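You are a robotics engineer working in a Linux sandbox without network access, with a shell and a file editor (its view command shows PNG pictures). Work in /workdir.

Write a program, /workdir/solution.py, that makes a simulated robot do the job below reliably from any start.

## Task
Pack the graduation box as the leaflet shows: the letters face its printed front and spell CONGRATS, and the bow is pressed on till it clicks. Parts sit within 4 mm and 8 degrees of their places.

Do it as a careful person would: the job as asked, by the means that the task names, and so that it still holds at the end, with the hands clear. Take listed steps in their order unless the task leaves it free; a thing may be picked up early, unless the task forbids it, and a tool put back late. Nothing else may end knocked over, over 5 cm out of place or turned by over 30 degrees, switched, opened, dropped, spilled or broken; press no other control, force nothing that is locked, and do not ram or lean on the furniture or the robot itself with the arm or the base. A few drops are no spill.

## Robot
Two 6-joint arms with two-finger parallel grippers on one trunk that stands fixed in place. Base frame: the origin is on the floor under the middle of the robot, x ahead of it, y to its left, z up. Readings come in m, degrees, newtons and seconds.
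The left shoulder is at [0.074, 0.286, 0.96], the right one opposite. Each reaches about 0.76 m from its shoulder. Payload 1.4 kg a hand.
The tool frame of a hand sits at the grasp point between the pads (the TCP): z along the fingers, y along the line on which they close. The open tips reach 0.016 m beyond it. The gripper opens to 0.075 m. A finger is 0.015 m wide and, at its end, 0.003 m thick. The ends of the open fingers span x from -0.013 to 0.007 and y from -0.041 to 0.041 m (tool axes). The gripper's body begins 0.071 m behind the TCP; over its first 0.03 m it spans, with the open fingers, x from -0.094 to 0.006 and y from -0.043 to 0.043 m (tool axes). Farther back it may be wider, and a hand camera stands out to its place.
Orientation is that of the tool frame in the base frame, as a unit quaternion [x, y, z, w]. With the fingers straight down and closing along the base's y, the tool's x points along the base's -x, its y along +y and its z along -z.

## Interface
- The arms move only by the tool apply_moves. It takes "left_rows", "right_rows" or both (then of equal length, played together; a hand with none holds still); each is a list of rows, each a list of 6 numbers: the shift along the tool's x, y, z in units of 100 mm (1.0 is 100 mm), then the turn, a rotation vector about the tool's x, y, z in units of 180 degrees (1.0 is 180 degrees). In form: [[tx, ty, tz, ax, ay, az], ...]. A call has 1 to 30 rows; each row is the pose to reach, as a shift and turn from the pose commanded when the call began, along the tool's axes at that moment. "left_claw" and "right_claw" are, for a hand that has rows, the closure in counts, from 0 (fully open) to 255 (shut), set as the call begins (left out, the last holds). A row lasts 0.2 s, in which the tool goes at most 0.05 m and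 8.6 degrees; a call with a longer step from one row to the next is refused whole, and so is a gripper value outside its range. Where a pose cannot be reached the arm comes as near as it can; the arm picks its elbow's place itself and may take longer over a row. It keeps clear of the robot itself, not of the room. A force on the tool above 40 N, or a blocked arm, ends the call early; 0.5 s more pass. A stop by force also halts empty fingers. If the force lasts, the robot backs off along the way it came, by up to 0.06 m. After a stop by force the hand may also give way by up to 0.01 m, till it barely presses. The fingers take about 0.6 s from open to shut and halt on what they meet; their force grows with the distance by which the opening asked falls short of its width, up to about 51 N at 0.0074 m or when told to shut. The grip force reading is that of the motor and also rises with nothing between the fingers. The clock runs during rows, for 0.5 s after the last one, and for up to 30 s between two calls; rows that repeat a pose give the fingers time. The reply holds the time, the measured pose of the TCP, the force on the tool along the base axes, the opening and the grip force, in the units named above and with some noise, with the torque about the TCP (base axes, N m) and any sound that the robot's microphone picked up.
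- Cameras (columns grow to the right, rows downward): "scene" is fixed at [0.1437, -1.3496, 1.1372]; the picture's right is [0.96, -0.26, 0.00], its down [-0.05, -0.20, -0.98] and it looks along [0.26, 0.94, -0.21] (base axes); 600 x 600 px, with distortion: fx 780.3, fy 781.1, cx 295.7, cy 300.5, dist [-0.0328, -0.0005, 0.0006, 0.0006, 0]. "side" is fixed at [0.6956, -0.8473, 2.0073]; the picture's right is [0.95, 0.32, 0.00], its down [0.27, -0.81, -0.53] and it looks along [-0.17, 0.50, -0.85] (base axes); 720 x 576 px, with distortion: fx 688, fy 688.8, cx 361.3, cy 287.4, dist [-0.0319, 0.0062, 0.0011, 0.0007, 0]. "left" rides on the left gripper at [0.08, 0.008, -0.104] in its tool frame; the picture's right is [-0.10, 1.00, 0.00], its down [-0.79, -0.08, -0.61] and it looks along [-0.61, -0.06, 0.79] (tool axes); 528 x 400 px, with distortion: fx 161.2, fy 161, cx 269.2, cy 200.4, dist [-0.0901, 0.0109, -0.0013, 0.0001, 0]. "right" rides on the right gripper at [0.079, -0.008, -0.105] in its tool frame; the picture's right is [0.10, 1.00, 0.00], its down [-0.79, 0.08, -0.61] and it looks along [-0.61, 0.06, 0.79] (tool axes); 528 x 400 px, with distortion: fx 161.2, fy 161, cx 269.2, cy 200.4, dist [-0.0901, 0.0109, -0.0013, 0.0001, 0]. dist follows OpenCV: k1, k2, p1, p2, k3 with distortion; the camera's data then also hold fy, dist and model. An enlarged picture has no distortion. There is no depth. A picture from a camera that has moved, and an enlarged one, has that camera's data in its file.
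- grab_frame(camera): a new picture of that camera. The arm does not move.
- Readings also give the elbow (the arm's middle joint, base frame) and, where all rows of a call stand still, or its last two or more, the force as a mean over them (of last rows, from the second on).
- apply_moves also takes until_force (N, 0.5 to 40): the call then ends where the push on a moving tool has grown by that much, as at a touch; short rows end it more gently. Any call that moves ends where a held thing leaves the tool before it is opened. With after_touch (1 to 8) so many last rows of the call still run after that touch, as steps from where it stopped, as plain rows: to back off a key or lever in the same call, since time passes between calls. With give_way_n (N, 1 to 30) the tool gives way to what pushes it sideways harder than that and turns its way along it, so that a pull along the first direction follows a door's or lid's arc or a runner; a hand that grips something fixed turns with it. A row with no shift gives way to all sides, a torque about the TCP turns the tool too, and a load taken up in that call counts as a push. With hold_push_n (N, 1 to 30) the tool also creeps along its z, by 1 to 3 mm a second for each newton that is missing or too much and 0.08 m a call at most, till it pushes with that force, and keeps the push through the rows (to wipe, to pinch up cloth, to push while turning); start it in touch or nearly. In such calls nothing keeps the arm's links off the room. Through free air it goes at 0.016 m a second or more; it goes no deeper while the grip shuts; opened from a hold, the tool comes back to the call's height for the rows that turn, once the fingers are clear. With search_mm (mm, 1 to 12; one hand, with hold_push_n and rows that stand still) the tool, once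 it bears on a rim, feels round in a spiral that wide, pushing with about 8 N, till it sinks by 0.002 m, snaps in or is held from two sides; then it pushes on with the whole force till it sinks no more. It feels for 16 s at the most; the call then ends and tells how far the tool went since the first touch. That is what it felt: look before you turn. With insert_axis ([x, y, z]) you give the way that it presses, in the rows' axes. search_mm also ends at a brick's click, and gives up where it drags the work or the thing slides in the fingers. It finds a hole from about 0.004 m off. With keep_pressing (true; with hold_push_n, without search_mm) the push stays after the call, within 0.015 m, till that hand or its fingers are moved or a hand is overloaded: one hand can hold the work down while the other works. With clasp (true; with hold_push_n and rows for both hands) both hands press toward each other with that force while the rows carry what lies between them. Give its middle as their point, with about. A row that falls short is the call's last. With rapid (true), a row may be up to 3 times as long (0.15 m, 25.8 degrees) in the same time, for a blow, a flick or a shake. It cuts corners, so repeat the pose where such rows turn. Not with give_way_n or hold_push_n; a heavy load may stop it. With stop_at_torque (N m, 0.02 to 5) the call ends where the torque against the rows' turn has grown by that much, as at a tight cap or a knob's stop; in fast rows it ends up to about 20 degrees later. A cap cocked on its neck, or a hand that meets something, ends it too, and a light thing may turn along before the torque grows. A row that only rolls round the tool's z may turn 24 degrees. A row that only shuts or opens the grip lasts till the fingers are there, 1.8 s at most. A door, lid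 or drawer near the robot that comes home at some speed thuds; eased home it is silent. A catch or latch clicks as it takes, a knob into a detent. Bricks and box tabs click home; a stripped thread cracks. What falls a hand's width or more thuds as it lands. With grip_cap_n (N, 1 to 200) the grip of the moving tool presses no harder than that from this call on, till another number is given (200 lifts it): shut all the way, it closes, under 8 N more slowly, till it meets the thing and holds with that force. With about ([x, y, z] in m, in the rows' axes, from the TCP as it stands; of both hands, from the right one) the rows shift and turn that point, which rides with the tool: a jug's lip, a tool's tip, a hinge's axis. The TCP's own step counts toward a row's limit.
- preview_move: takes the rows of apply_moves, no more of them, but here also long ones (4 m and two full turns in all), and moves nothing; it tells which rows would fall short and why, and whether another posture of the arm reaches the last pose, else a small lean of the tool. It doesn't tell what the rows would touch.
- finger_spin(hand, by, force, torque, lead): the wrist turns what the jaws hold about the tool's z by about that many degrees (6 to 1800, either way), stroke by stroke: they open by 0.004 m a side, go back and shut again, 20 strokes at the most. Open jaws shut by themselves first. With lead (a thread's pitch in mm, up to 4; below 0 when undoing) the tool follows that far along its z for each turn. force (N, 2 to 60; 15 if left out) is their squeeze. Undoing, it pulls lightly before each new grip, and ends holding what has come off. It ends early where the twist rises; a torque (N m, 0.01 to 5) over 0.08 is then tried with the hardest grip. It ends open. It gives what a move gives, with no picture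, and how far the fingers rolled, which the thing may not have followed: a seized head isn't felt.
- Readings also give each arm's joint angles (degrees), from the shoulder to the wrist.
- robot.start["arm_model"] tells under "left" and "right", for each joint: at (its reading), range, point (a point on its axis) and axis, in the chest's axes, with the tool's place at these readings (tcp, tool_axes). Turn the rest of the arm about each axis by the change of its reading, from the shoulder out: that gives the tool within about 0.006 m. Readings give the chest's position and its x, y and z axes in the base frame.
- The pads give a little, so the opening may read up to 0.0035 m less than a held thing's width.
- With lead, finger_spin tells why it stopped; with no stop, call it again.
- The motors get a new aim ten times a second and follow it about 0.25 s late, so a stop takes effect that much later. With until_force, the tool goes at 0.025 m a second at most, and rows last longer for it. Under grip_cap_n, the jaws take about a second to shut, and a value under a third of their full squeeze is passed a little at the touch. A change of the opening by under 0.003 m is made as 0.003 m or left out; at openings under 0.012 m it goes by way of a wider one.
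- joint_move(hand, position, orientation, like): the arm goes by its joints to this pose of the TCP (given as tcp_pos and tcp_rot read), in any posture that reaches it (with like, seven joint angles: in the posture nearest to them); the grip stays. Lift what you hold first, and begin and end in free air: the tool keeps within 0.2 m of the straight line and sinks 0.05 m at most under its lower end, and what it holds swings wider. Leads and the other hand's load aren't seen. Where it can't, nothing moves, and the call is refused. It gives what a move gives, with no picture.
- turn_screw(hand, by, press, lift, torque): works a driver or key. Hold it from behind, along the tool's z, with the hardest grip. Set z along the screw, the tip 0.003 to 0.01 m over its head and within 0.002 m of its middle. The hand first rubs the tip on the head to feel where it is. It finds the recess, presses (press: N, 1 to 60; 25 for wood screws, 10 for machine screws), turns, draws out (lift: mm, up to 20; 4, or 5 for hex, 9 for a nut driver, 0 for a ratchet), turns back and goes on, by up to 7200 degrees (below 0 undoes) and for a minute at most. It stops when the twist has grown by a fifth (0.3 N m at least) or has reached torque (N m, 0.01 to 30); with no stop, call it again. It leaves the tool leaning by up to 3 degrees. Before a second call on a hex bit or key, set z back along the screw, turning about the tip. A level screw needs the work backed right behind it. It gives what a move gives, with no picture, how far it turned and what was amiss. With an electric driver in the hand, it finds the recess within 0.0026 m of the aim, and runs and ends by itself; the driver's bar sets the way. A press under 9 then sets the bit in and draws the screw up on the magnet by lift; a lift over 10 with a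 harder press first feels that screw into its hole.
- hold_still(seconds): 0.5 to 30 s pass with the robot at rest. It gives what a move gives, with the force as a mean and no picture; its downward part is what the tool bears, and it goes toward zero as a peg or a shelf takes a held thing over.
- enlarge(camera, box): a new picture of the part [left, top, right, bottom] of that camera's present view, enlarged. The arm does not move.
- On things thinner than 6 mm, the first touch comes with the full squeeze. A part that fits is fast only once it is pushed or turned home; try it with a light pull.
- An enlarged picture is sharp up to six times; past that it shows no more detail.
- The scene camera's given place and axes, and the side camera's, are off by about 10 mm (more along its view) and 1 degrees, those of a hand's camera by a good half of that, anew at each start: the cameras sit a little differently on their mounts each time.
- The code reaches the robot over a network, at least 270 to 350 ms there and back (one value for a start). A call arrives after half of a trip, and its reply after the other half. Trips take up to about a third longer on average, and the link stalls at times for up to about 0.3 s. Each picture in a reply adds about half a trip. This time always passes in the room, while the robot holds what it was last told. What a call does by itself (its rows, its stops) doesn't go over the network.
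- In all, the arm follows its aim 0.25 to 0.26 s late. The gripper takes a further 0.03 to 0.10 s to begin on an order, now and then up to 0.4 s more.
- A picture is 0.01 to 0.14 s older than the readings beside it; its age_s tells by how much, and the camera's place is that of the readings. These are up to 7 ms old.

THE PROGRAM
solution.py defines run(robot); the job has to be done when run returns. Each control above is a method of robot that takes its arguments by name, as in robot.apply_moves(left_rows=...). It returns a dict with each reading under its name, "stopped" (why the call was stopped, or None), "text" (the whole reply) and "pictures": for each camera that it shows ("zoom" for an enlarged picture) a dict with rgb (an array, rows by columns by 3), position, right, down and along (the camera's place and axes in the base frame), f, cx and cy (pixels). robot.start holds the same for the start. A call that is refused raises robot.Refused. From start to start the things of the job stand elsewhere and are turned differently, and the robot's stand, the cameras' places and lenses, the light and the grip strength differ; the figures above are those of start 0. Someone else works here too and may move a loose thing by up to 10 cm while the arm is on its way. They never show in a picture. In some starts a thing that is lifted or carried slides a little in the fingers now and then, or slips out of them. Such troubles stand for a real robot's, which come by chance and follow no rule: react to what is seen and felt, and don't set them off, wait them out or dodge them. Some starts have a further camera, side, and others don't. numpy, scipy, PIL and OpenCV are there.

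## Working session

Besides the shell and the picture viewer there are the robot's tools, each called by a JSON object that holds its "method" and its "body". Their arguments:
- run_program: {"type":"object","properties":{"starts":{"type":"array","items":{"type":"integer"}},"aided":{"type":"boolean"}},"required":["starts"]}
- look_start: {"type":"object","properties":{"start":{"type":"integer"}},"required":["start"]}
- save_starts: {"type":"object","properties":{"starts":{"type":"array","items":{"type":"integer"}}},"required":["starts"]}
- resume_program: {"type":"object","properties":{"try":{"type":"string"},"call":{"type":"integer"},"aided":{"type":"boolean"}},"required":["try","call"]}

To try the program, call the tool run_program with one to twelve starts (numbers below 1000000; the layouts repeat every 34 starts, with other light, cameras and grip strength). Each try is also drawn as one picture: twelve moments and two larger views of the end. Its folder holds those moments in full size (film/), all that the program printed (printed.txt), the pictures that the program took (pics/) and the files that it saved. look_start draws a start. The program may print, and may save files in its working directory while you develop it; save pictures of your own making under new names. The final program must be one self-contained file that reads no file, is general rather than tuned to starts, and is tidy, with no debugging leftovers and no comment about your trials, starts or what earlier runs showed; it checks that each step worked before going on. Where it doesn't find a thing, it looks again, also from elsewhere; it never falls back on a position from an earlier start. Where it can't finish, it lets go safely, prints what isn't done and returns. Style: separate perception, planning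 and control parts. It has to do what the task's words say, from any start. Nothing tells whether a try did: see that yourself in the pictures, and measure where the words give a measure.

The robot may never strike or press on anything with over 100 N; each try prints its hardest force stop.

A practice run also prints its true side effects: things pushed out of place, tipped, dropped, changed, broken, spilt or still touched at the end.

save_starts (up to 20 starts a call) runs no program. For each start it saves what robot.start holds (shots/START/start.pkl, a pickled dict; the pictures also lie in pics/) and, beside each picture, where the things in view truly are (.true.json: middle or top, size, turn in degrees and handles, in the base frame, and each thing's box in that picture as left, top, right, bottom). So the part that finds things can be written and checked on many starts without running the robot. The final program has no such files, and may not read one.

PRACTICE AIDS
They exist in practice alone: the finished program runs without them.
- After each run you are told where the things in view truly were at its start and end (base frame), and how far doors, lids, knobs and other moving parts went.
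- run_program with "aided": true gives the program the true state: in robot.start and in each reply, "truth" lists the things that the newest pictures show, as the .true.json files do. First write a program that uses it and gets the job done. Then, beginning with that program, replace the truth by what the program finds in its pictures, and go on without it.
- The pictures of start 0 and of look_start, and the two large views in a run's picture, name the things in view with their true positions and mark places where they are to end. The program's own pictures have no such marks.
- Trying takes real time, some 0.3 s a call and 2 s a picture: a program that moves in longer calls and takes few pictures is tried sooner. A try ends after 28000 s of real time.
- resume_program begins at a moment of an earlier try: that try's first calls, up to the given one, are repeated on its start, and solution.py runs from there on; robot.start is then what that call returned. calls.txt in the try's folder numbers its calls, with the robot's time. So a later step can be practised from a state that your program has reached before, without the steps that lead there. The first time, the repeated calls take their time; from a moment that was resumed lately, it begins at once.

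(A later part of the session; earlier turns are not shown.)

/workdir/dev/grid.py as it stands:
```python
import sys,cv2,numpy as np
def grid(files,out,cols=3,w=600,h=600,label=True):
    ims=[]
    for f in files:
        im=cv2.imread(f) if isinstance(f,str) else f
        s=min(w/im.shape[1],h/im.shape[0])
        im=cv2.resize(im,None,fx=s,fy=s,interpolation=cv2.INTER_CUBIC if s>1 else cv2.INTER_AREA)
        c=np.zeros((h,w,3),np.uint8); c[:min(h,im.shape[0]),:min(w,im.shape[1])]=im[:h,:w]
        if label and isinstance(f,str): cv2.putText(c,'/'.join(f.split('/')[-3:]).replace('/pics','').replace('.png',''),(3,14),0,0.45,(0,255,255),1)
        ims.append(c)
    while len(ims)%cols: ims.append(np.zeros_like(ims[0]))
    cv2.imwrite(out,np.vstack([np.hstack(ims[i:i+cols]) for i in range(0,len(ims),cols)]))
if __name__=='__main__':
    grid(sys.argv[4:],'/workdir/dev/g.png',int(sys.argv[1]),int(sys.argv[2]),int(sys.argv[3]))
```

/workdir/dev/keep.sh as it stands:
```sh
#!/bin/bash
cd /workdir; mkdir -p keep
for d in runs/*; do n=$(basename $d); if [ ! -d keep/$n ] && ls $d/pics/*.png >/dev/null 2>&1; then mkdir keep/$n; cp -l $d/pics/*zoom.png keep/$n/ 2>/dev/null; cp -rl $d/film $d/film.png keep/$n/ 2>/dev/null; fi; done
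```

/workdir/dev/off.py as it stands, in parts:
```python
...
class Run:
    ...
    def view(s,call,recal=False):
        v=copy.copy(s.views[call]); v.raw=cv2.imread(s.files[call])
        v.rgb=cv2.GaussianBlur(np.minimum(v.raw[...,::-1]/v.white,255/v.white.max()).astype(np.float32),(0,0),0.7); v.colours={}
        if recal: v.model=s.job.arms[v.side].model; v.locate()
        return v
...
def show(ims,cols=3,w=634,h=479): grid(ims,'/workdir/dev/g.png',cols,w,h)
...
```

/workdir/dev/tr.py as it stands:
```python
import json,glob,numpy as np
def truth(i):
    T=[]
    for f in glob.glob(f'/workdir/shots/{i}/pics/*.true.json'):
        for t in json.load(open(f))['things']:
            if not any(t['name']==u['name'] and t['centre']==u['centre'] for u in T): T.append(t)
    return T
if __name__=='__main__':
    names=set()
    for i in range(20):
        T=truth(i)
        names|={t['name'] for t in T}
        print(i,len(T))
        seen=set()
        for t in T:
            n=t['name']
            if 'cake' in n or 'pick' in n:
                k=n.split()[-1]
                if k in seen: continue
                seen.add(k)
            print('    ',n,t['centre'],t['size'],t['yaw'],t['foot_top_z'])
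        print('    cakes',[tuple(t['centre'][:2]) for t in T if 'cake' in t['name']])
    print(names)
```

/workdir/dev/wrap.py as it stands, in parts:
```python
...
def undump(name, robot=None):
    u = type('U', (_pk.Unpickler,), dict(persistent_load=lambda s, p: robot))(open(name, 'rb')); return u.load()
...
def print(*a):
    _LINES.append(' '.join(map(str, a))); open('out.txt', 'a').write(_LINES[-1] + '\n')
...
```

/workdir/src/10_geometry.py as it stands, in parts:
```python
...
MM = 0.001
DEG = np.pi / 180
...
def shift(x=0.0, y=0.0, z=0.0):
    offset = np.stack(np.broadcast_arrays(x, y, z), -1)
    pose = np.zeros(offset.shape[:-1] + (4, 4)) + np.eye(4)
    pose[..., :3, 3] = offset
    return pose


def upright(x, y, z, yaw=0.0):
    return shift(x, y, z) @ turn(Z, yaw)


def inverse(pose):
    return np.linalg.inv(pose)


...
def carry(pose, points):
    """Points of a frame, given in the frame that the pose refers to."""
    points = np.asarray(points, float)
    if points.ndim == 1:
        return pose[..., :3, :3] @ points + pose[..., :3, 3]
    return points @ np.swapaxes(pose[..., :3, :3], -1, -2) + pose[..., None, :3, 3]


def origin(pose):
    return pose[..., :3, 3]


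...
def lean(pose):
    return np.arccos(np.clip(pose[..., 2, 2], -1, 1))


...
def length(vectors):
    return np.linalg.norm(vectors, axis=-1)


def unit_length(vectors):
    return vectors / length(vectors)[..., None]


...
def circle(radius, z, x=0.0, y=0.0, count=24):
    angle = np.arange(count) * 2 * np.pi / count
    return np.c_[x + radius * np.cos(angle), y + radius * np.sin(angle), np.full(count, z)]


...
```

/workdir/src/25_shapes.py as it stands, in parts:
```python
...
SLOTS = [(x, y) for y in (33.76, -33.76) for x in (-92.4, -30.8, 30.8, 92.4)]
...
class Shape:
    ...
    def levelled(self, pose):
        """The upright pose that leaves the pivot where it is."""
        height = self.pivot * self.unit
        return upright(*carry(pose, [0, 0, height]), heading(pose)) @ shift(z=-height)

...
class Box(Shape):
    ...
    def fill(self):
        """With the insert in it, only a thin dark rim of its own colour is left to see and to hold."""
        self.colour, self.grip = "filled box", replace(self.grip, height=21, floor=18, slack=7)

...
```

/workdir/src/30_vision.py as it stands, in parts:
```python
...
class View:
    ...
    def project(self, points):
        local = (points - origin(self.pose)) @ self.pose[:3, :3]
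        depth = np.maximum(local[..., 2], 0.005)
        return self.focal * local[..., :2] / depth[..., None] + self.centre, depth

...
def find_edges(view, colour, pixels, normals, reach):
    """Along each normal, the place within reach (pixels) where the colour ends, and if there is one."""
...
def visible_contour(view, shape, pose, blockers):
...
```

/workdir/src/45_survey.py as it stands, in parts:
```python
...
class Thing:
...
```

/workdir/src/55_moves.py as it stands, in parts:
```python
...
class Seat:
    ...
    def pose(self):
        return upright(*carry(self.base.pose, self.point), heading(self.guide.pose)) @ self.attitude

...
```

```bash
cd /workdir/dev && cat ../src/50_planning.py; sed -n '/^class Box/,/^class Insert/p' ../src/25_shapes.py; sed -n '/^class Cake/,/^class Bow/p' ../src/25_shapes.py; sed -n '/^class Pick/,/^class [A-OQ-Z]/p' ../src/25_shapes.py
```

```text
# ======================================================================================
# Planning
# ======================================================================================

def viewing_poses(model, target, table, count):
    """Poses that look at the target from as different joint angles as possible, in a short tour."""
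    distance, tilt, swing, roll = lattice([0.24, 0.3, 0.36], np.arange(0, 50, 10) * DEG,
                                          np.arange(-45, 46, 15) * DEG, np.array([-25, 0, 25]) * DEG).T
    poses = tool_pose(np.zeros(3), model.azimuth(target) + swing, tilt) @ turn(Z, roll)
    aim = origin(model.camera_in_hand) + distance[:, None] * [-0.17, 0, 0.985]
    poses[:, :3, 3] = target - np.einsum("nij,nj->ni", poses[:, :3, :3], aim)
    cameras = origin(poses @ model.camera_in_hand)
    good = (model.margin(poses) > 3 * DEG) & (origin(poses)[:, 2] > table + 0.15) & (cameras[:, 2] > table + 0.18)
    good &= (origin(poses)[:, 0] < target[0] + 0.02) & (length(origin(poses)[:, :2] - model.base[:2]) > 0.27)
    poses = poses[good & (model.joints(poses, 2)[:, 2] > 32 * DEG)]
    joints = model.joints(poses) * [2, 1, 1, 1, 1, 0.5]
    chosen = [np.argmin(length(joints - joints.mean(0)))]
    while len(chosen) < count:
        chosen.append(np.argmax(length(joints[:, None] - joints[chosen]).min(1)))
    tour = [chosen.pop(0)]
    while chosen:
        tour.append(chosen.pop(np.argmin(length(joints[chosen] - joints[tour[-1]]))))
    return poses[tour]


def radial_pose(model, outward, radius, height, tilt):
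    """A pose in the arm's own plane; the angle counts from straight ahead towards the arm's side."""
    azimuth = -model.sign * outward * DEG
    point = model.base + [radius * np.cos(azimuth), radius * np.sin(azimuth), height]
    return tool_pose(point, azimuth, tilt * DEG)


PARKING = (35, 0.3, 0.03, 5)
FIRST_LOOKS = [(0.0, 0.0), (0.06, 0.0), (0.0, 0.12), (0.0, -0.12), (-0.08, 0.0)]
SECOND_LOOKS = [(0.06, 0.07), (-0.07, -0.06), (0.0, 0.15)]
SEARCH = np.array([(0.0, 0.1), (0.0, -0.1), (-0.1, 0.0), (0.09, 0.0)])
SURVEY = {"left": [(-0.08, -0.03), (-0.26, 0.05), (-0.12, 0.2), (0.1, 0.16), (0.1, 0.42), (-0.12, 0.46), (-0.28, 0.36)],
          "right": [(0.06, -0.02), (-0.12, -0.12), (0.12, -0.36), (-0.1, -0.42), (-0.18, -0.28)]}


def search_spots(thing):
    """Where to look for a lost thing: where it should be, along the way that it was carried, and round both ends."""
    way, spots = [point[:2] for point in [origin(thing.pose)] + thing.trail], []
    for spot in way + [end + offset for end in way[:2] for offset in SEARCH]:
        if all(length(spot - other) > 0.08 for other in spots):
            spots.append(spot)
    return spots


def overview_pose(model, target, distance=0.38):
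    """The pose from which the target is seen best: steeply, clear of the fingers, from about that far."""
    radius, height, tilt = lattice(np.arange(0.26, 0.56, 0.02), np.arange(0.17, 0.38, 0.02), np.arange(-10, 41, 4) * DEG).T
    azimuth = model.azimuth(target)
    points = np.c_[model.base[:2] + radius[:, None] * [np.cos(azimuth), np.sin(azimuth)], target[2] + height]
    poses = tool_pose(points, azimuth, tilt)
    cameras = poses @ model.camera_in_hand
    rays, seen = target - origin(cameras), carry(inverse(cameras), target)
    cost = (length(rays[:, :2]) / rays[:, 2]) ** 2 + 4 * (length(rays) / distance - 1) ** 2
    cost += 6 * (np.arctan2(seen[:, 1], seen[:, 2]) + 28 * DEG) ** 2
    allowed = (model.margin(poses) > 0) & (length(points[:, :2] - model.base[:2]) < max(0.3, length(target[:2] - model.base[:2]) - 0.05))
    return poses[np.argmin(np.where(allowed, cost, np.inf))]
class Box(Shape):
    colour = plan_colour = "navy"
    plan_height, least_support = 12, 0.62
    FLOOR, LEDGE = 3.7, 6
    symmetry, grip = 1, Grip(lattice([-131.6, 131.6], [-30, 0, 30], [-90 * DEG, 90 * DEG], [0]), 16, 8, 3, 14)
    COLUMNS = [(0, 0, 139, 79.3, 0, FLOOR), (131.6, 0, 1.5, 73.5, 0, 23.6), (-131.6, 0, 1.5, 73.5, 0, 23.6),
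               (0, 72, 133, 1.5, 0, 23.6), (0, -72, 133, 1.5, 0, 23.6)]

    def build(self):
        return [block(139, 79.3, 0, 3.7, 6), np.r_[block(133.1, 73.5, 3.7, 19.6, 6), rectangle(131.1, 71.5, 23.6, 6)]]

    def opaque(self):
        return [block(half_x, half_y, 0, top) + [x, y, 0] for x, y, half_x, half_y, _, top in self.COLUMNS[1:]]

    def pattern(self, x, y):
        edge = np.maximum(np.abs(x) - 133, np.abs(y) - 73)
        return (edge > -14) & (edge < -2), (edge > 14) & (edge < 26)

    def fill(self):
        """With the insert in it, only a thin dark rim of its own colour is left to see and to hold."""
        self.colour, self.grip = "filled box", replace(self.grip, height=21, floor=18, slack=7)

    def veil(self):
        """Through the lid its colour is washed out, and glare may hide parts of it."""
        self.colour, self.least_support, self.usable_support = "dark", 0.2, 0.9

    def print_seen(self, views, pose):
        """How plainly the lettering shows on the wall at -y."""
        band = lattice(np.arange(-120, 121, 2), [-73.5], [9, 11, 13, 15])
        views = [view for view in views if self.faces(view, pose, band[len(band) // 2], [0, -1, 0]) > 0.3]
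        lettered, blank = band[np.abs(band[:, 0]) < 60], band[np.abs(band[:, 0]) > 90]
        return [contrast([view], "red share", lettered * self.unit, blank * self.unit, pose) for view in views]

    def faces(self, view, pose, point, normal):
        ray = carry(inverse(pose), origin(view.pose)) - point * self.unit
        return ray @ normal / length(ray)


class Insert(Shape):
class Cake(Shape):
    colour, plan_colour = "crumb", "not table"
    plan_height, plan_yaws, least_score, least_support = 30, [0.0], 0.25, 0.35
    COLUMNS = [(0, 0, 0, 0, 22.5, 31), (0, 0, 0, 0, 18, 37), (0, 0, 0, 0, 11, 40)]
    # It is held best by its flat sides, where the lines of icing end.
    symmetry, grip = 24, Grip([(0, 0, 0, 0), (-5, 0, 0, 3), (-9, 0, 0, 6)], 24, 15, 43.7, 200, squash=1, turn_costs=(0, 5, 5))
    patch, least_points = (21, 29), 70
    most_lean, is_springy = 6 * DEG, True
    LEAST_ICING, HOLE_FLOOR, HOLE_DEPTH = 0.15, 20, 20
    DOME = np.array([[21.7, 20.5], [22.4, 23.8], [22.1, 29.6], [17.1, 36.9], [9, 39]])
    SPOKE, SPOKE_RADIUS = np.array([[6.1, 39.8], [12.2, 38.7], [17.3, 36.3], [21.4, 30.8]]), 1.4

    def build(self):
        return [lathe(*self.DOME), lathe((19, 0), self.DOME[0])]

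    def spokes(self, offset=0.0, radii=(9, 12, 15.5, 18.5)):
        """Points on the eight lines of icing, or that angle beside them."""
        profile = np.c_[radii, np.zeros(len(radii)), np.interp(radii, *self.SPOKE.T)]
        return carry(turn(Z, np.arange(8) * np.pi / 4 + offset), profile).reshape(-1, 3) * self.unit

    def icing(self, views, poses):
        return contrast(views, "blue", self.spokes(), self.spokes(np.pi / 8), poses)

    def settle(self, views, pose, reach=12 * MM):
        return climb(lambda poses: self.icing(views, poses), pose, reach, 1.5 * MM, 22.5 * DEG, 7.5 * DEG)

    def contour(self, view, pose):
        radii = np.linspace(*self.SPOKE[[0, -1], 0], 8)
        points = self.spokes(radii=radii)
        along = unit_length(self.spokes(radii=radii + 0.1 * np.sign(radii.mean() - radii)) - points)
        camera = carry(inverse(pose), origin(view.pose))
        rays = unit_length(camera - points)
        facing = np.sum(unit_length(points - [0, 0, 12 * self.unit]) * rays, 1) > 0.45
        across, is_end = unit_length(np.cross(along, rays)), np.resize(np.isin(radii, radii[[0, -1]]), len(points))
        (dome, cup), from_above = self.solids, camera[2] > self.DOME[0, 1] * self.unit
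        edges = [(*silhouette(view, pose, [dome], [] if from_above else [cup]), self.colour)]
        if unit_length(camera)[2] < 0.75:
            edges.append((*silhouette(view, pose, [cup], [dome] if from_above else []), "any"))
        for side in (1, -1):
            rim = points + side * self.SPOKE_RADIUS * self.unit * across * np.where(is_end, 0.3, 1)[:, None]
            normals = np.where(is_end[:, None], picture_normals(view, pose, rim, across, along),
                               picture_normals(view, pose, rim, along, -side * across))
            edges.append((rim[facing], normals[facing], self.colour))
        return edges


class Bow(Shape):
class Pick(Shape):
    MIDDLE, STROKE = 38.5, 2.3
    HALF_WAY, wobble, pivot, steadiness = 26.5 / MIDDLE, 3 * DEG, MIDDLE, 0.3
    tolerance, blind_tilt = 1.4 * MM, 28 * DEG
    patch, finding_support, spins = (14.5, MIDDLE), 0.6, np.arange(0, 180, 45) * DEG
    jaw_axes = np.array([(x, 0, z) for x, z, _ in circle(1, 0) if abs(z) < 0.9] + [(0, 1, 0), (0, -1, 0)])
    grip, sure_support = Grip([(0, 0, 90 * DEG, 0)], MIDDLE, 0, 29, 12, slack=8, deeper=4), 0.95
    SWINGS = np.r_[lattice(np.arange(-14, 15, 4), [0]), lattice([-4, 0, 4], [-24, -14, -7, 7, 14, 24])] * DEG
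    COLUMNS = [(0, 0, 14.5, 4, 0, 46), (0, 0, 9, 4, 0, 53)]
    # The discs with dark letters have the colours of the cakes and the insert, so their outline is not enough.
    DARK_LETTERS = {"O": circle(1, 0)[np.arange(-1, 24), :2] * [6, 8.1],
                    "N": np.concatenate([np.linspace(a, b, 9, endpoint=False) for a, b in
                                         itertools.pairwise(lattice([-5.45, 5.45], [-8.2, 8.2]))])}

    def __init__(self, scale, tint, letter):
        super().__init__(scale, tint)
        self.letter, self.colour = letter, tint

    def build(self):
        disc = lathe((13.5, -4), (14.5, -3), (14.5, 3), (13.5, 4))
        return [disc[:, [0, 2, 1]] + [0, 0, self.MIDDLE], lathe((0.8, 0), (2.1, 2), (2.1, 24))]

    def swung(self, pose):
        middle, (roll, pitch) = shift(z=self.MIDDLE * self.unit), self.SWINGS.T
        return pose @ middle @ turn(X, pitch) @ turn(Y, roll) @ inverse(middle)

    def blindness(self, hands):
        """From straight above, the disc hides the stick."""
        return super().blindness(hands) + 12 * ramp(unit_length(carry(hands, CAMERA) - origin(hands))[..., 2], 0.9, 0.96)

    def contour(self, view, pose):
        disc, stick = self.solids
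        points, normals = silhouette(view, pose, [stick], [disc])
        # The tip counts threefold, since little else tells how far the stick has swung towards the camera.
        tip = np.repeat(np.flatnonzero(points[:, 2] < 1.9 * self.unit), 2)
        edges = [(*silhouette(view, pose, [disc]), self.colour), (points, normals, "any"), (points[tip], normals[tip], "any")]
        ray = carry(inverse(pose), origin(view.pose)) - disc.mean(0)
        facing = unit_length(ray)[1]
        stroke = self.STROKE * self.unit * view.focal / length(ray)
        if self.letter in self.DARK_LETTERS and abs(facing) > 0.3 and stroke > 4.5:
            line = np.insert(self.DARK_LETTERS[self.letter], 1, -4.2, 1) + [0, 0, self.MIDDLE]
            line = carry(turn(Z, np.pi * (facing > 0)), line * self.unit)
            along = unit_length(np.diff(line, axis=0))
            for side in (1, -1):
                across = np.cross(along, [0, side, 0])
                rim = (line[1:] + line[:-1]) / 2 + across * self.STROKE / 2 * self.unit
                edges.append((rim, picture_normals(view, pose, rim, along, across), "ink"))
        return edges


class Lid(Shape):
```

```bash
cd /workdir/dev && cat > t143.py <<'E'
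# bias of the look over the filled box
from off import *
import re
rows=[]
for f in sorted(glob.glob('/workdir/runs/07[123]_*/out.txt')):
    n,st=map(int,f.split('/')[-2].split('_start')); cs=[int(c) for c in re.findall(r'\[(\d+)\] stand +pick C',open(f).read())]
    if not cs: continue
    R=Run(n,st)
    for c in cs:
        N=[x for x in R.notes if 'calls' in x and c-1<=x['calls'][-1]<c+8]; b=N[0]; B=b['truth']; s=max(B['size'])/.278
        TB=upright(*B['centre'][:2],B['foot_top_z'][0],B['yaw']*DEG); MB=b['shape'].levelled(b['fit'].pose); cam=carry(inverse(MB),origin(R.views[c].pose)); u=-unit_length(cam[:2]); w=np.array([-u[1],u[0]])
        ck=[x for x in N if 'cake' in x['name']]; pk=[x for x in N if 'pick' in x['name']]
        mc=np.array([carry(inverse(MB),origin(x['shape'].levelled(x['fit'].pose))) for x in ck]); tc=np.array([carry(inverse(TB),x['truth']['centre']) for x in ck])
        mp=np.array([carry(inverse(MB),origin(x['shape'].levelled(x['fit'].pose))) for x in pk[:6]]); tp=np.array([carry(inverse(TB),x['truth']['centre']) for x in pk[:6]])
        up=np.array([x['truth']['tilt']==0 for x in pk[:6]])
        dc=(mc-tc)[:,:2]/MM; dp=((mp-tp)[up][:,:2])/MM
        sc=np.polyfit(tc[:,0],mc[:,0],1)[0]
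        r=[np.arctan2(length(cam[:2]),cam[2])/DEG,cam[2]/MM,dc.mean(0)@u,dc.mean(0)@w,dp.mean(0)@u,dp.mean(0)@w,(sc-1)*100,(b['shape'].unit/MM/s-1)*100,(MB[2,3]-TB[2,3])/MM,mc[:,2].mean()/MM/s,mp[:,2].mean()/MM/s,b['fit'].support]; rows.append(r)
        print(n,st,c,R.views[c].side[0],np.round(r,1))
print(np.nanmean(rows,0),np.nanstd(rows,0))
E
python3 t143.py | tail -22
```

```text
72 48 817 r [ 30.5 268.3   0.2   0.    0.2   0.3  -0.3  -0.8  -1.5   3.7  23.5   1. ]
72 73 934 r [ 31.7 285.6   0.8  -0.2   1.3  -0.2  -0.   -1.    0.2   3.7  23.5   1. ]
72 73 980 l [ 30.6 267.8   1.5  -0.2   1.6  -0.1  -0.4  -1.    0.1   3.7  23.5   1. ]
72 76 791 r [ 31.6 280.    0.9  -0.    1.3  -0.3  -0.2  -0.8   0.2   3.7  23.5   1. ]
72 76 818 r [ 33.1 272.9   1.   -0.    1.3  -0.3  -0.5  -0.8  -0.3   3.7  23.5   1. ]
73 120 731 r [ 33.4 274.9   0.5  -0.    0.5  -0.1  -0.6  -1.   -1.    3.7  23.5   1. ]
73 120 758 r [ 33.3 275.7   0.5  -0.1   0.5  -0.1  -0.6  -1.   -0.9   3.7  23.5   1. ]
73 34 749 r [ 31.2 262.7   0.8   0.6   0.    0.6  -0.3  -0.6   5.    3.7  23.6   1. ]
73 34 792 r [ 30.9 265.7   0.8   0.7   0.2   0.6  -0.2  -0.6   4.6   3.7  23.5   1. ]
73 36 732 r [ 29.5 281.8   1.    0.5   1.2   0.5  -0.2  -1.4  -0.3   3.7  23.4   1. ]
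73 36 794 l [ 29.6 282.8   0.9   0.2   0.5   0.6  -0.2  -1.4  -0.8   3.7  23.4   1. ]
73 40 799 r [ 31.5 264.7   1.6   0.6   2.    0.6   0.1  -0.6   2.    3.7  23.6   1. ]
73 40 847 r [ 31.8 262.9   1.5   0.6   2.    0.6   0.2  -0.6   2.1   3.7  23.5   1. ]
73 49 874 r [ 31.  284.7   0.8   0.2   1.   -0.3  -0.7  -0.8   1.    3.7  23.5   1. ]
73 49 901 r [ 30.7 286.6   0.7   0.2   1.   -0.4  -0.8  -0.8   0.7   3.7  23.5   1. ]
73 50 772 r [ 32.2 288.5   1.    0.5   1.2   0.4  -0.4  -0.7   2.2   3.7  23.6   1. ]
73 50 836 r [ 31.  269.5   1.1   0.4   1.1   0.5  -0.3  -0.7   1.9   3.7  23.6   1. ]
73 80 671 r [ 31.9 269.5   1.2  -0.1   1.2  -0.1  -0.7  -1.4   4.    3.7  23.4   1. ]
73 85 787 r [ 31.9 269.6   0.5   0.6   0.6   0.6  -0.4  -0.6   4.3   3.7  23.6   1. ]
73 87 919 r [ 32.7 265.9   1.    0.2   1.2   0.3  -0.5  -1.2   1.7   3.7  23.4   1. ]
73 87 949 l [ 32.2 268.7   1.   -0.    1.3  -0.1  -0.7  -1.2   1.5   3.7  23.5   1. ]
[ 31.383 274.858   0.776   0.197   0.928   0.04   -0.322  -0.874   1.304   3.67   23.548   0.992] [1.183 7.703 0.351 0.318 0.611 0.466 0.256 0.219 1.81  0.009 0.147 0.01 ]
```

```bash
cd /workdir/dev && cat > t144.py <<'E'
from off import *
import re
rows=[];pitch=[];ims=[]
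for f in sorted(glob.glob('/workdir/runs/07[123]_*/out.txt')):
    n,st=map(int,f.split('/')[-2].split('_start')); cs=[int(c) for c in re.findall(r'\[(\d+)\] stand +pick C',open(f).read())]
    if not cs: continue
    R=Run(n,st)
    for c in cs[:1]:
        N=[x for x in R.notes if 'calls' in x and c-1<=x['calls'][-1]<c+8]; b=N[0]; B=b['truth']; s=max(B['size'])/.278
        TB=upright(*B['centre'][:2],B['foot_top_z'][0],B['yaw']*DEG); MB=b['shape'].levelled(b['fit'].pose); v=R.view(c-1); cam=carry(inverse(MB),origin(v.pose))
        ck=[x for x in N if 'cake' in x['name']]
        mc=np.array([carry(inverse(MB),origin(x['shape'].levelled(x['fit'].pose))) for x in ck]); tc=np.array([carry(inverse(TB),x['truth']['centre']) for x in ck])
        S=np.array(SLOTS); u=b['shape'].unit; pitch.append([np.polyfit(S[:,i]*u,tc[:,i],1)[0] for i in (0,1)]+[s/(u/MM)]+list(np.array(B['size'])/u))
        P=b['fit'].pose@shift(*(mc-tc)[:,:2].mean(0),0); sh=Box(u/MM); sh.fill(); r={}
        for p,nn,col in visible_contour(v,sh,P,[Thing('',a,q) for a,q in b['blockers']]):
            px,d=v.project(carry(P,p)); e,ok=find_edges(v,col,px,nn,4); m=np.sum((e-px)*nn,1)*d/v.focal/MM; q=p/u
            for name,sel in dict(near=(q[:,1]*np.sign(cam[1])>70)&(abs(q[:,0])<125),far=(q[:,1]*np.sign(cam[1])<-70)&(abs(q[:,0])<125),nx=(q[:,0]*np.sign(cam[0])>130)&(abs(q[:,1])<68),fx=(q[:,0]*np.sign(cam[0])<-130)&(abs(q[:,1])<68)).items():
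                r[name]=(np.median(m[sel&ok]),np.median(q[sel&ok,2]))
                if name in('near','far') and len(ims)<24:
                    k=np.flatnonzero(sel&ok); cc=px[k[len(k)//2]]; M=np.array([[8,0,120-cc[0]*8],[0,8,120-cc[1]*8]]); im=cv2.warpAffine(v.raw,M,(240,240),flags=cv2.INTER_CUBIC)
                    for a,cl in ((px,(0,0,255)),(e,(0,255,0))):
                        for w in a[sel]: cv2.circle(im,tuple(np.round(M@np.r_[w,1]).astype(int)),2,cl,-1)
                    ims.append(im)
        rows.append([r[k][0] for k in r]+[r[k][1] for k in r]+[lean(b['fit'].pose)/DEG,(d/v.focal/MM).mean()])
print(np.nanmean(rows,0),'\n',np.nanstd(rows,0)); print(np.mean(pitch,0),np.std(pitch,0)); show(ims,8,240,240)
E
python3 t144.py
```

```text
[ 0.633 -0.457  0.631 -0.425  0.    23.6    6.085 23.6    0.139  0.814] 
 [0.295 0.209 0.475 0.304 0.    0.    5.677 0.    0.052 0.087]
[  1.007   1.011   1.009 280.459 160.253  24.083] [0.006 0.011 0.002 0.646 0.492 0.322]
```

View /workdir/dev/g.png

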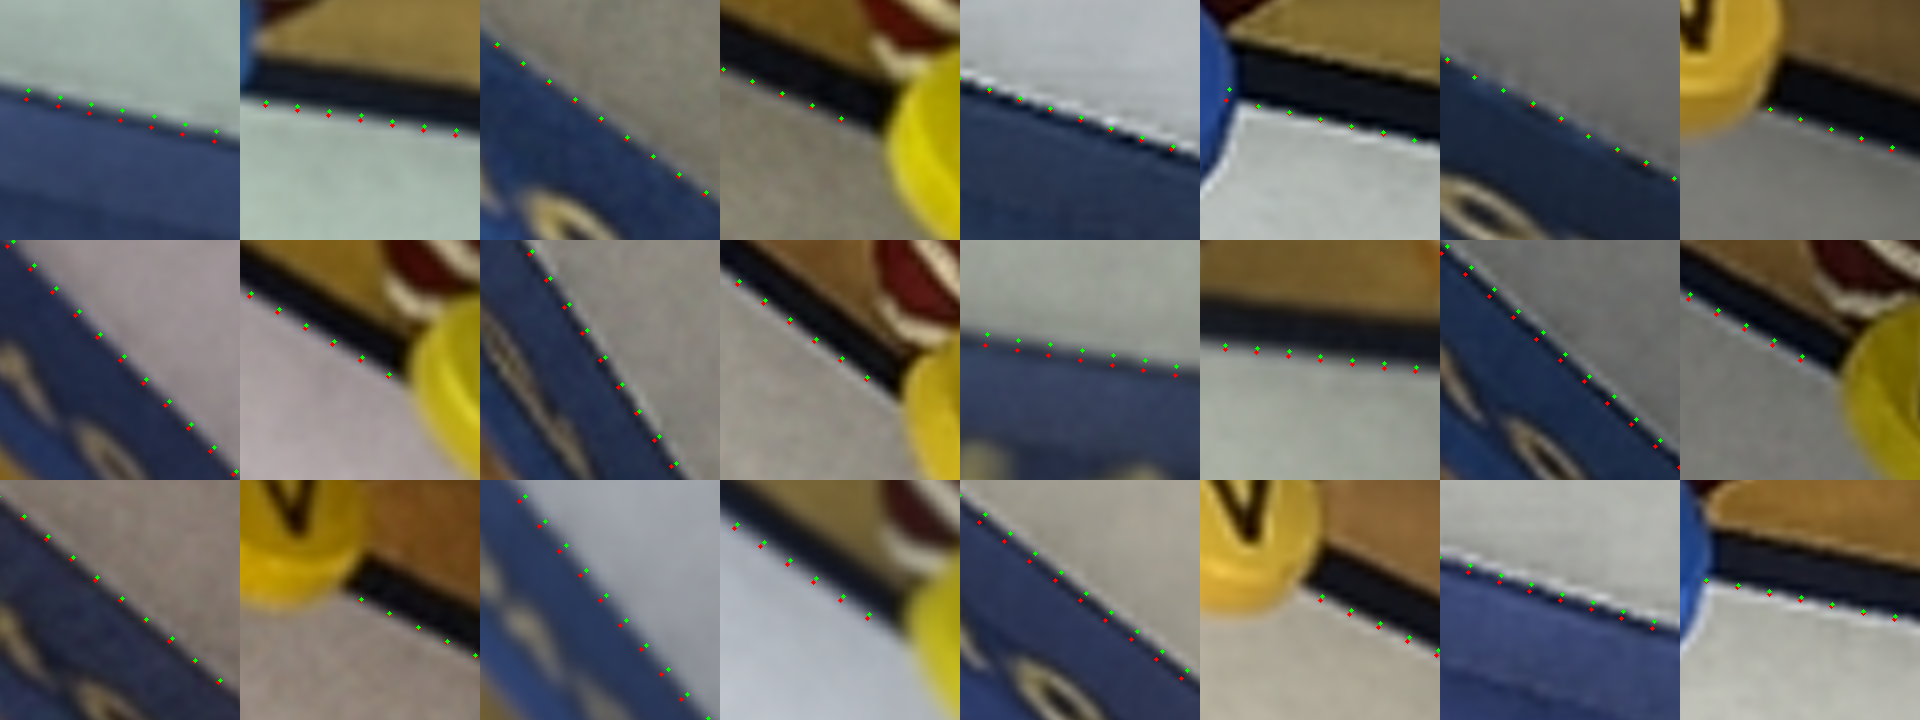

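```bash
cd /workdir/dev && cat > t145.py <<'E'
from off import *
D={}
for d in sorted(glob.glob('/workdir/runs/07[123]_*/log.pkl')):
    L=undump(d); u=[x for x in L['notes'] if 'shape' in x][0]['shape'].unit
    T=[e[3]['truth'] for e in L['log'] if len(e[3].get('truth',[]))>=16][-1]; B=T[0]; z0=B['foot_top_z'][0]
    if 'box' not in B['name'] or '071_start39' in d: continue
    for t in T:
        k=[k for k in('box','insert','cake','pick') if k in t['name']][0]
        if t.get('tilt',0)==0: D.setdefault(k,[]).append(np.r_[sorted(t['size'][:2]),t['size'][2],np.array(t['foot_top_z'])-z0]/u)
for k,v in D.items(): print(k,len(v),np.mean(v,0),np.std(v,0))
E
python3 t145.py; sed -n '/^class Insert/,/^class Rack/p' ../src/25_shapes.py; grep -n "SLOTS\|FLOOR" ../src/*.py | cut -c1-170
```

```text
box 20 [160.253 280.459  24.083   0.     24.029] [0.492 0.646 0.322 0.    0.425]
insert 20 [140.2   260.403  34.186   4.031  38.165] [0.369 0.607 0.279 0.367 0.45 ]
cake 160 [45.652 45.652 39.475  4.031 43.611] [0.299 0.299 0.271 0.367 0.289]
pick 69 [ 8.189 28.993 53.46  24.07  77.683] [0.339 0.274 0.293 0.427 0.353]
class Insert(Shape):
    colour = plan_colour = "gold"
    plan_height, least_support, snug, blind_tilt = 12, 0.58, True, 36 * DEG
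    grip = Grip([(0, 0, 0, 0), (0, 0, 90 * DEG, 0)], 26, 16, 19, 14, slack=14)
    COLUMNS = [(0, 0, 129, 69.45, 0, 12.7), (0, 0, 13.5, 5.6, 0, 34)]

    def build(self):
        legs = [np.r_[lattice([-129, 129], [side * 69.45, side * 67], [10.4]), lattice([-124.3, 124.3], [side * 65.1], [0])]
                for side in (1, -1)]
        return [block(129, 69.45, 10.4, 12.7, 6), block(13.5, 5.6, 12.7, 34)] + legs

    def hides(self, camera, points):
        rays = points - camera
        crossings = (camera + rays * (11.5 * self.unit - camera[2]) / rays[:, 2:])[:, None, :2] / self.unit
        through_hole = (length(crossings - SLOTS).min(1) < 17) & (unit_length(rays)[:, 2] < -0.3)
        return super().hides(camera, points) & ~through_hole

    def pattern(self, x, y):
        hole = np.min([np.hypot(x - a, y - b) for a, b in SLOTS], 0)
        edge = np.maximum(np.abs(x) - 129, np.abs(y) - 69.45)
        return (edge < -3) & (hole > 25), (hole < 16) | (edge > 6) & (edge < 14)

    def contour(self, view, pose):
        inward = -np.tile(circle(1, 0, count=16), (len(SLOTS), 1))
        rims = (np.repeat(np.c_[SLOTS, np.full(len(SLOTS), 12.7)], 16, 0) - 22 * inward) * self.unit
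        rays = unit_length(carry(inverse(pose), origin(view.pose)) - rims)
        rims[np.sum(rays * inward, 1) > 0, 2] = 10.4 * self.unit
        normals, steep = picture_normals(view, pose, rims, np.cross(inward, [0, 0, 1]), inward), rays[:, 2] > 0.3
        return super().contour(view, pose) + [(rims[steep], normals[steep], self.colour)]


class Cake(Shape):
    colour, plan_colour = "crumb", "not table"
    plan_height, plan_yaws, least_score, least_support = 30, [0.0], 0.25, 0.35
    COLUMNS = [(0, 0, 0, 0, 22.5, 31), (0, 0, 0, 0, 18, 37), (0, 0, 0, 0, 11, 40)]
    # It is held best by its flat sides, where the lines of icing end.
    symmetry, grip = 24, Grip([(0, 0, 0, 0), (-5, 0, 0, 3), (-9, 0, 0, 6)], 24, 15, 43.7, 200, squash=1, turn_costs=(0, 5, 5))
    patch, least_points = (21, 29), 70
    most_lean, is_springy = 6 * DEG, True
    LEAST_ICING, HOLE_FLOOR, HOLE_DEPTH = 0.15, 20, 20
    DOME = np.array([[21.7, 20.5], [22.4, 23.8], [22.1, 29.6], [17.1, 36.9], [9, 39]])
    SPOKE, SPOKE_RADIUS = np.array([[6.1, 39.8], [12.2, 38.7], [17.3, 36.3], [21.4, 30.8]]), 1.4

    def build(self):
        return [lathe(*self.DOME), lathe((19, 0), self.DOME[0])]

    def spokes(self, offset=0.0, radii=(9, 12, 15.5, 18.5)):
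        """Points on the eight lines of icing, or that angle beside them."""
        profile = np.c_[radii, np.zeros(len(radii)), np.interp(radii, *self.SPOKE.T)]
        return carry(turn(Z, np.arange(8) * np.pi / 4 + offset), profile).reshape(-1, 3) * self.unit

    def icing(self, views, poses):
        return contrast(views, "blue", self.spokes(), self.spokes(np.pi / 8), poses)

    def settle(self, views, pose, reach=12 * MM):
        return climb(lambda poses: self.icing(views, poses), pose, reach, 1.5 * MM, 22.5 * DEG, 7.5 * DEG)

    def contour(self, view, pose):
        radii = np.linspace(*self.SPOKE[[0, -1], 0], 8)
        points = self.spokes(radii=radii)
        along = unit_length(self.spokes(radii=radii + 0.1 * np.sign(radii.mean() - radii)) - points)
        camera = carry(inverse(pose), origin(view.pose))
        rays = unit_length(camera - points)
        facing = np.sum(unit_length(points - [0, 0, 12 * self.unit]) * rays, 1) > 0.45
        across, is_end = unit_length(np.cross(along, rays)), np.resize(np.isin(radii, radii[[0, -1]]), len(points))
        (dome, cup), from_above = self.solids, camera[2] > self.DOME[0, 1] * self.unit
        edges = [(*silhouette(view, pose, [dome], [] if from_above else [cup]), self.colour)]
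        if unit_length(camera)[2] < 0.75:
            edges.append((*silhouette(view, pose, [cup], [dome] if from_above else []), "any"))
        for side in (1, -1):
            rim = points + side * self.SPOKE_RADIUS * self.unit * across * np.where(is_end, 0.3, 1)[:, None]
            normals = np.where(is_end[:, None], picture_normals(view, pose, rim, across, along),
                               picture_normals(view, pose, rim, along, -side * across))
            edges.append((rim[facing], normals[facing], self.colour))
        return edges


class Bow(Shape):
    colour, plan_colour = "ribbon", "not table"
    plan_height, plan_yaws, least_score, least_support = 27, [0.0], 0.25, 0.4
    symmetry, grip = 24, Grip([(0, 0, 0, 0)], 20, 6, 47.2, 4)
    is_springy, patch = True, (21, 22)
    COLUMNS = [(0, 0, 0, 0, 24.5, 33)]
    LOOP = np.array([[2, 22], [14.3, 21.2], [19.9, 22.8], [23.8, 24.9], [24.9, 26.9], [23.1, 28.3], [18.7, 28.6], [12.9, 27.8]])
    LOOPS = turn(Z, np.arange(9) * 40 * DEG)

    def build(self):
        loop = np.r_[np.insert(self.LOOP, 1, -4, 1), np.insert(self.LOOP, 1, 4, 1)]
        return [lathe((16.8, 0), (16.8, 22)), *carry(self.LOOPS, loop), lathe((10, 22), (16, 31), (15, 33))]

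    def contour(self, view, pose):
        return [(*silhouette(view, pose, self.solids[:-1], self.solids[-1:]), self.colour)]

    def settle(self, views, pose, reach=12 * MM):
        tips = carry(self.LOOPS, lattice([20, 23], [-2.5, 2.5], [27])).reshape(-1, 3) * self.unit
        gaps = carry(self.LOOPS, [[21, 7.6, 26], [24, 8.7, 26], [28, -2, 26], [28, 2, 26]]).reshape(-1, 3) * self.unit
        return climb(lambda poses: contrast(views, self.colour, tips, gaps, poses), pose, reach, 1.5 * MM, 20 * DEG, 8 * DEG)


class Rack(Shape):
../src/25_shapes.py:9:SLOTS = [(x, y) for y in (33.76, -33.76) for x in (-92.4, -30.8, 30.8, 92.4)]
../src/25_shapes.py:166:    FLOOR, LEDGE = 3.7, 6
../src/25_shapes.py:168:    COLUMNS = [(0, 0, 139, 79.3, 0, FLOOR), (131.6, 0, 1.5, 73.5, 0, 23.6), (-131.6, 0, 1.5, 73.5, 0, 23.6),
../src/25_shapes.py:215:        through_hole = (length(crossings - SLOTS).min(1) < 17) & (unit_length(rays)[:, 2] < -0.3)
../src/25_shapes.py:219:        hole = np.min([np.hypot(x - a, y - b) for a, b in SLOTS], 0)
../src/25_shapes.py:224:        inward = -np.tile(circle(1, 0, count=16), (len(SLOTS), 1))
../src/25_shapes.py:225:        rims = (np.repeat(np.c_[SLOTS, np.full(len(SLOTS), 12.7)], 16, 0) - 22 * inward) * self.unit
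../src/25_shapes.py:240:    LEAST_ICING, HOLE_FLOOR, HOLE_DEPTH = 0.15, 20, 20
../src/25_shapes.py:303:    HOLES, FLOOR = lattice([-76.5, -25.5, 25.5, 76.5], [-27.5, 27.5]), 5
../src/45_survey.py:226:            feet = np.r_[origin(self.rack_holes()), [carry(cake.pose, [0, 0, Cake.HOLE_FLOOR * shape.unit]) for cake in self.cakes]]
../src/45_survey.py:246:        return self.rack.pose @ shift(*Rack.HOLES.T * self.rack.shape.unit, Rack.FLOOR * self.rack.shape.unit)
../src/55_moves.py:214:        return [Seat(cake, np.array([0, 0, Cake.HOLE_FLOOR * unit]), Cake.HOLE_DEPTH * unit, self.scene.box, turn(Z, yaw))
../src/55_moves.py:252:        holes = carry(insert.pose, np.c_[SLOTS, np.full(len(SLOTS), 3)] * insert.shape.unit)
../src/55_moves.py:295:            for x, y in (SLOTS[0], SLOTS[3], SLOTS[4], SLOTS[7]):
../src/70_job.py:176:        for (x, y), cake, pick in zip(SLOTS, self.cakes, self.scene.picks):
../src/70_job.py:180:            place = self.seat(box, x, y, Box.FLOOR + Cake.HOLE_FLOOR, 0).pose
../src/70_job.py:217:        self.place(self.scene.insert, self.seat(box, 0, 0, Box.FLOOR, 20))
../src/70_job.py:221:        while len(self.cakes) < len(SLOTS):
../src/70_job.py:223:            seat = self.seat(self.scene.box, *SLOTS[slot], Box.FLOOR, 13)
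../src/70_job.py:231:        seats = {pick: self.seat(cake, 0, 0, Cake.HOLE_FLOOR, Cake.HOLE_DEPTH) for pick, cake in zip(self.scene.picks, self.cakes)}
```

```bash
cd /workdir/dev && cat ../src/40_calibration.py; sed -n '/^class ArmModel/,/^class [B-Z]/p' ../src/20_robot.py | head -110
```

```text
# ======================================================================================
# Perception: calibration of both arms on the box
# ======================================================================================

class Calibration:
    """The errors of both arms, the table's height and the kit's scale, from many views of the box."""

    # Joint offsets, sag, camera mount, drift, backlash and tilt of the shoulder, as in Kinematics.
    USUAL = np.r_[np.zeros(6), [0.035 * DEG] * 2, np.zeros(10), -0.5 * DEG, 0, Kinematics.BACKLASH, [-0.22 * DEG] * 2]
    SPREAD = np.r_[np.array([0.4, 0.4, 0.5, 3.5, 2.5, 2.5, 0.03, 0.03]) * DEG, [7 * MM] * 3, [0.5 * DEG] * 3,
                   [0.03] * 3, [0.5 * DEG] * 3, 0.2 * Kinematics.BACKLASH, [0.2 * DEG] * 2]
    SLACK = np.r_[[0.6 * MM] * 3, [0.12 * DEG] * 3]
    MIDDLE = np.array([0, 25, 80, 70, 90, 0]) * DEG

    def __init__(self, models, table):
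        self.models = models
        self.mounts = {side: model.mount for side, model in models.items()}
        self.sights = {side: [] for side in models}
        self.errors = {side: np.zeros(len(self.SPREAD)) for side in models}
        self.first_table = table
        self.fingers_seen = dict.fromkeys(models, False)
        self.kit = np.array([0.5, 0, table, 0, 0.97])

    @property
    def box(self):
        return upright(*self.kit[:4])

    @property
    def scale(self):
        return self.kit[4]

    def guesses(self, side, view):
        """Where the box may be; an arm without any sight yet may be far off."""
        if self.sights[side]:
            yield self.box
            return
        for table in self.kit[2] + np.array([0, 0.03, -0.03]):
            yield alike(candidates([view], Box(self.scale), table)[0][1], self.box)

    def sight(self, side, view):
        """Looks for the box in one more view and refines that arm. Returns whether it was found."""
        reaches = np.array([40, 30, 25, 20, 14, 9, 5, 3, 2, 1]) * MM
        fit = max((fit_shape([view], Box(self.scale), guess, [0.03] * 3 + [5 * DEG] * 3, reaches)
                   for guess in self.guesses(side, view)), key=lambda fit: fit.support)
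        if fit.support < (0.7 if self.sights[side] else 0.85) or fit.points < 40:
            return False
        first_arm = not any(sights for other, sights in self.sights.items() if other != side)
        if first_arm and not self.sights[side]:
            self.kit[[0, 1, 3]] = *origin(fit.pose)[:2], heading(fit.pose)
        lever = inverse(fit.pose) @ view.hand
        stretched = ramp(view.joints[2], 45 * DEG, 25 * DEG)
        slack = unscrew(lever @ screw(np.diag(self.SLACK * (1 + stretched))) @ inverse(lever))
        covariance = np.linalg.inv(fit.information + np.eye(6)) + slack.T @ slack
        seen = inverse(view.pose) @ fit.pose
        seen[:3, 3] /= self.scale
        self.sights[side].append((view.joints, view.lag, seen, np.linalg.cholesky(np.linalg.inv(covariance)).T))
        self.refine([side], first_arm, 8)
        return True

    def sight_fingers(self, side, views):
        """Finds the camera's true place on the hand from the outline of the fingers."""
        model = self.models[side]
        for view in views:
            view.pose = model.camera_in_hand
        reaches = np.array([14, 10, 7, 5, 3, 2, 1, 1]) * MM
        fit = fit_shape(views, Fingers(), np.eye(4), [8 * MM] * 3 + [0.5 * DEG] * 3, reaches)
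        self.fingers_seen[side] = fit.support > 0.5
        model.camera_in_hand = inverse(fit.pose) @ model.camera_in_hand if self.fingers_seen[side] else model.mount
        self.refine([other for other, sights in self.sights.items() if sights])

    def refine(self, sides, with_kit=True, rounds=30):
        """Fits from the present values and afresh; near a stretched elbow the fit has false minima."""
        def misses(values, least_bend):
            if with_kit:
                self.kit = values[-5:].copy()
            self.errors.update(zip(sides, values[:len(sides) * len(self.SPREAD)].reshape(len(sides), -1).copy()))
            usual = [(self.kit[2] - self.first_table) / 0.05, (self.scale - 0.97) / 0.05]
            return np.concatenate([usual] + [self.apply(side, least_bend) for side in sides])

        def solve(values, least_bend=0.0):
            return least_squares(misses, values, loss="soft_l1", f_scale=2, x_scale=steps, max_nfev=rounds, args=[least_bend])

        errors, kit = np.concatenate([self.errors[side] for side in sides]), self.kit[:5 * with_kit]
        steps = np.r_[np.ones(len(errors)), np.full(len(kit), 0.01)]
        results = solve(np.r_[errors, kit]), solve(solve(np.r_[0 * errors, kit], 50 * DEG).x)
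        misses(min(results, key=lambda result: result.cost).x, 0.0)

    def apply(self, side, least_bend):
        """Puts the errors into the arm's model. Returns how badly they fit, in standard deviations."""
        model = self.models[side]
        values = self.USUAL + self.errors[side] * self.SPREAD
        model.offsets, model.flex, mount, model.drift, model.backlash, tilt = np.split(values, [6, 8, 14, 20, 26])
        model.mount = self.mounts[side] @ screw(mount)
        model.stance = shift(*model.base) @ turn(X, model.sign * tilt[0]) @ turn(Y, tilt[1]) @ shift(*-model.base)
        astray = origin(model.camera(self.MIDDLE) @ inverse(model.mount)) - origin(model.forward(self.MIDDLE))
        used = [sight[0][2] > least_bend for sight in self.sights[side]]
        loose = origin(model.mount @ inverse(model.camera_in_hand)) * self.fingers_seen[side]
        return np.r_[self.errors[side], astray / (6 * MM), loose / (1.5 * MM), self.misfit(side)[used].ravel()]

    def misfit(self, side):
        model = self.models[side]
        joints, lags, seen, weights = map(np.array, zip(*self.sights[side]))
        expected = inverse(model.camera(joints + model.play(lags))) @ self.box
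        expected[:, :3, 3] /= self.scale
        return np.einsum("nij,nj->ni", weights, unscrew(inverse(seen) @ expected))
```

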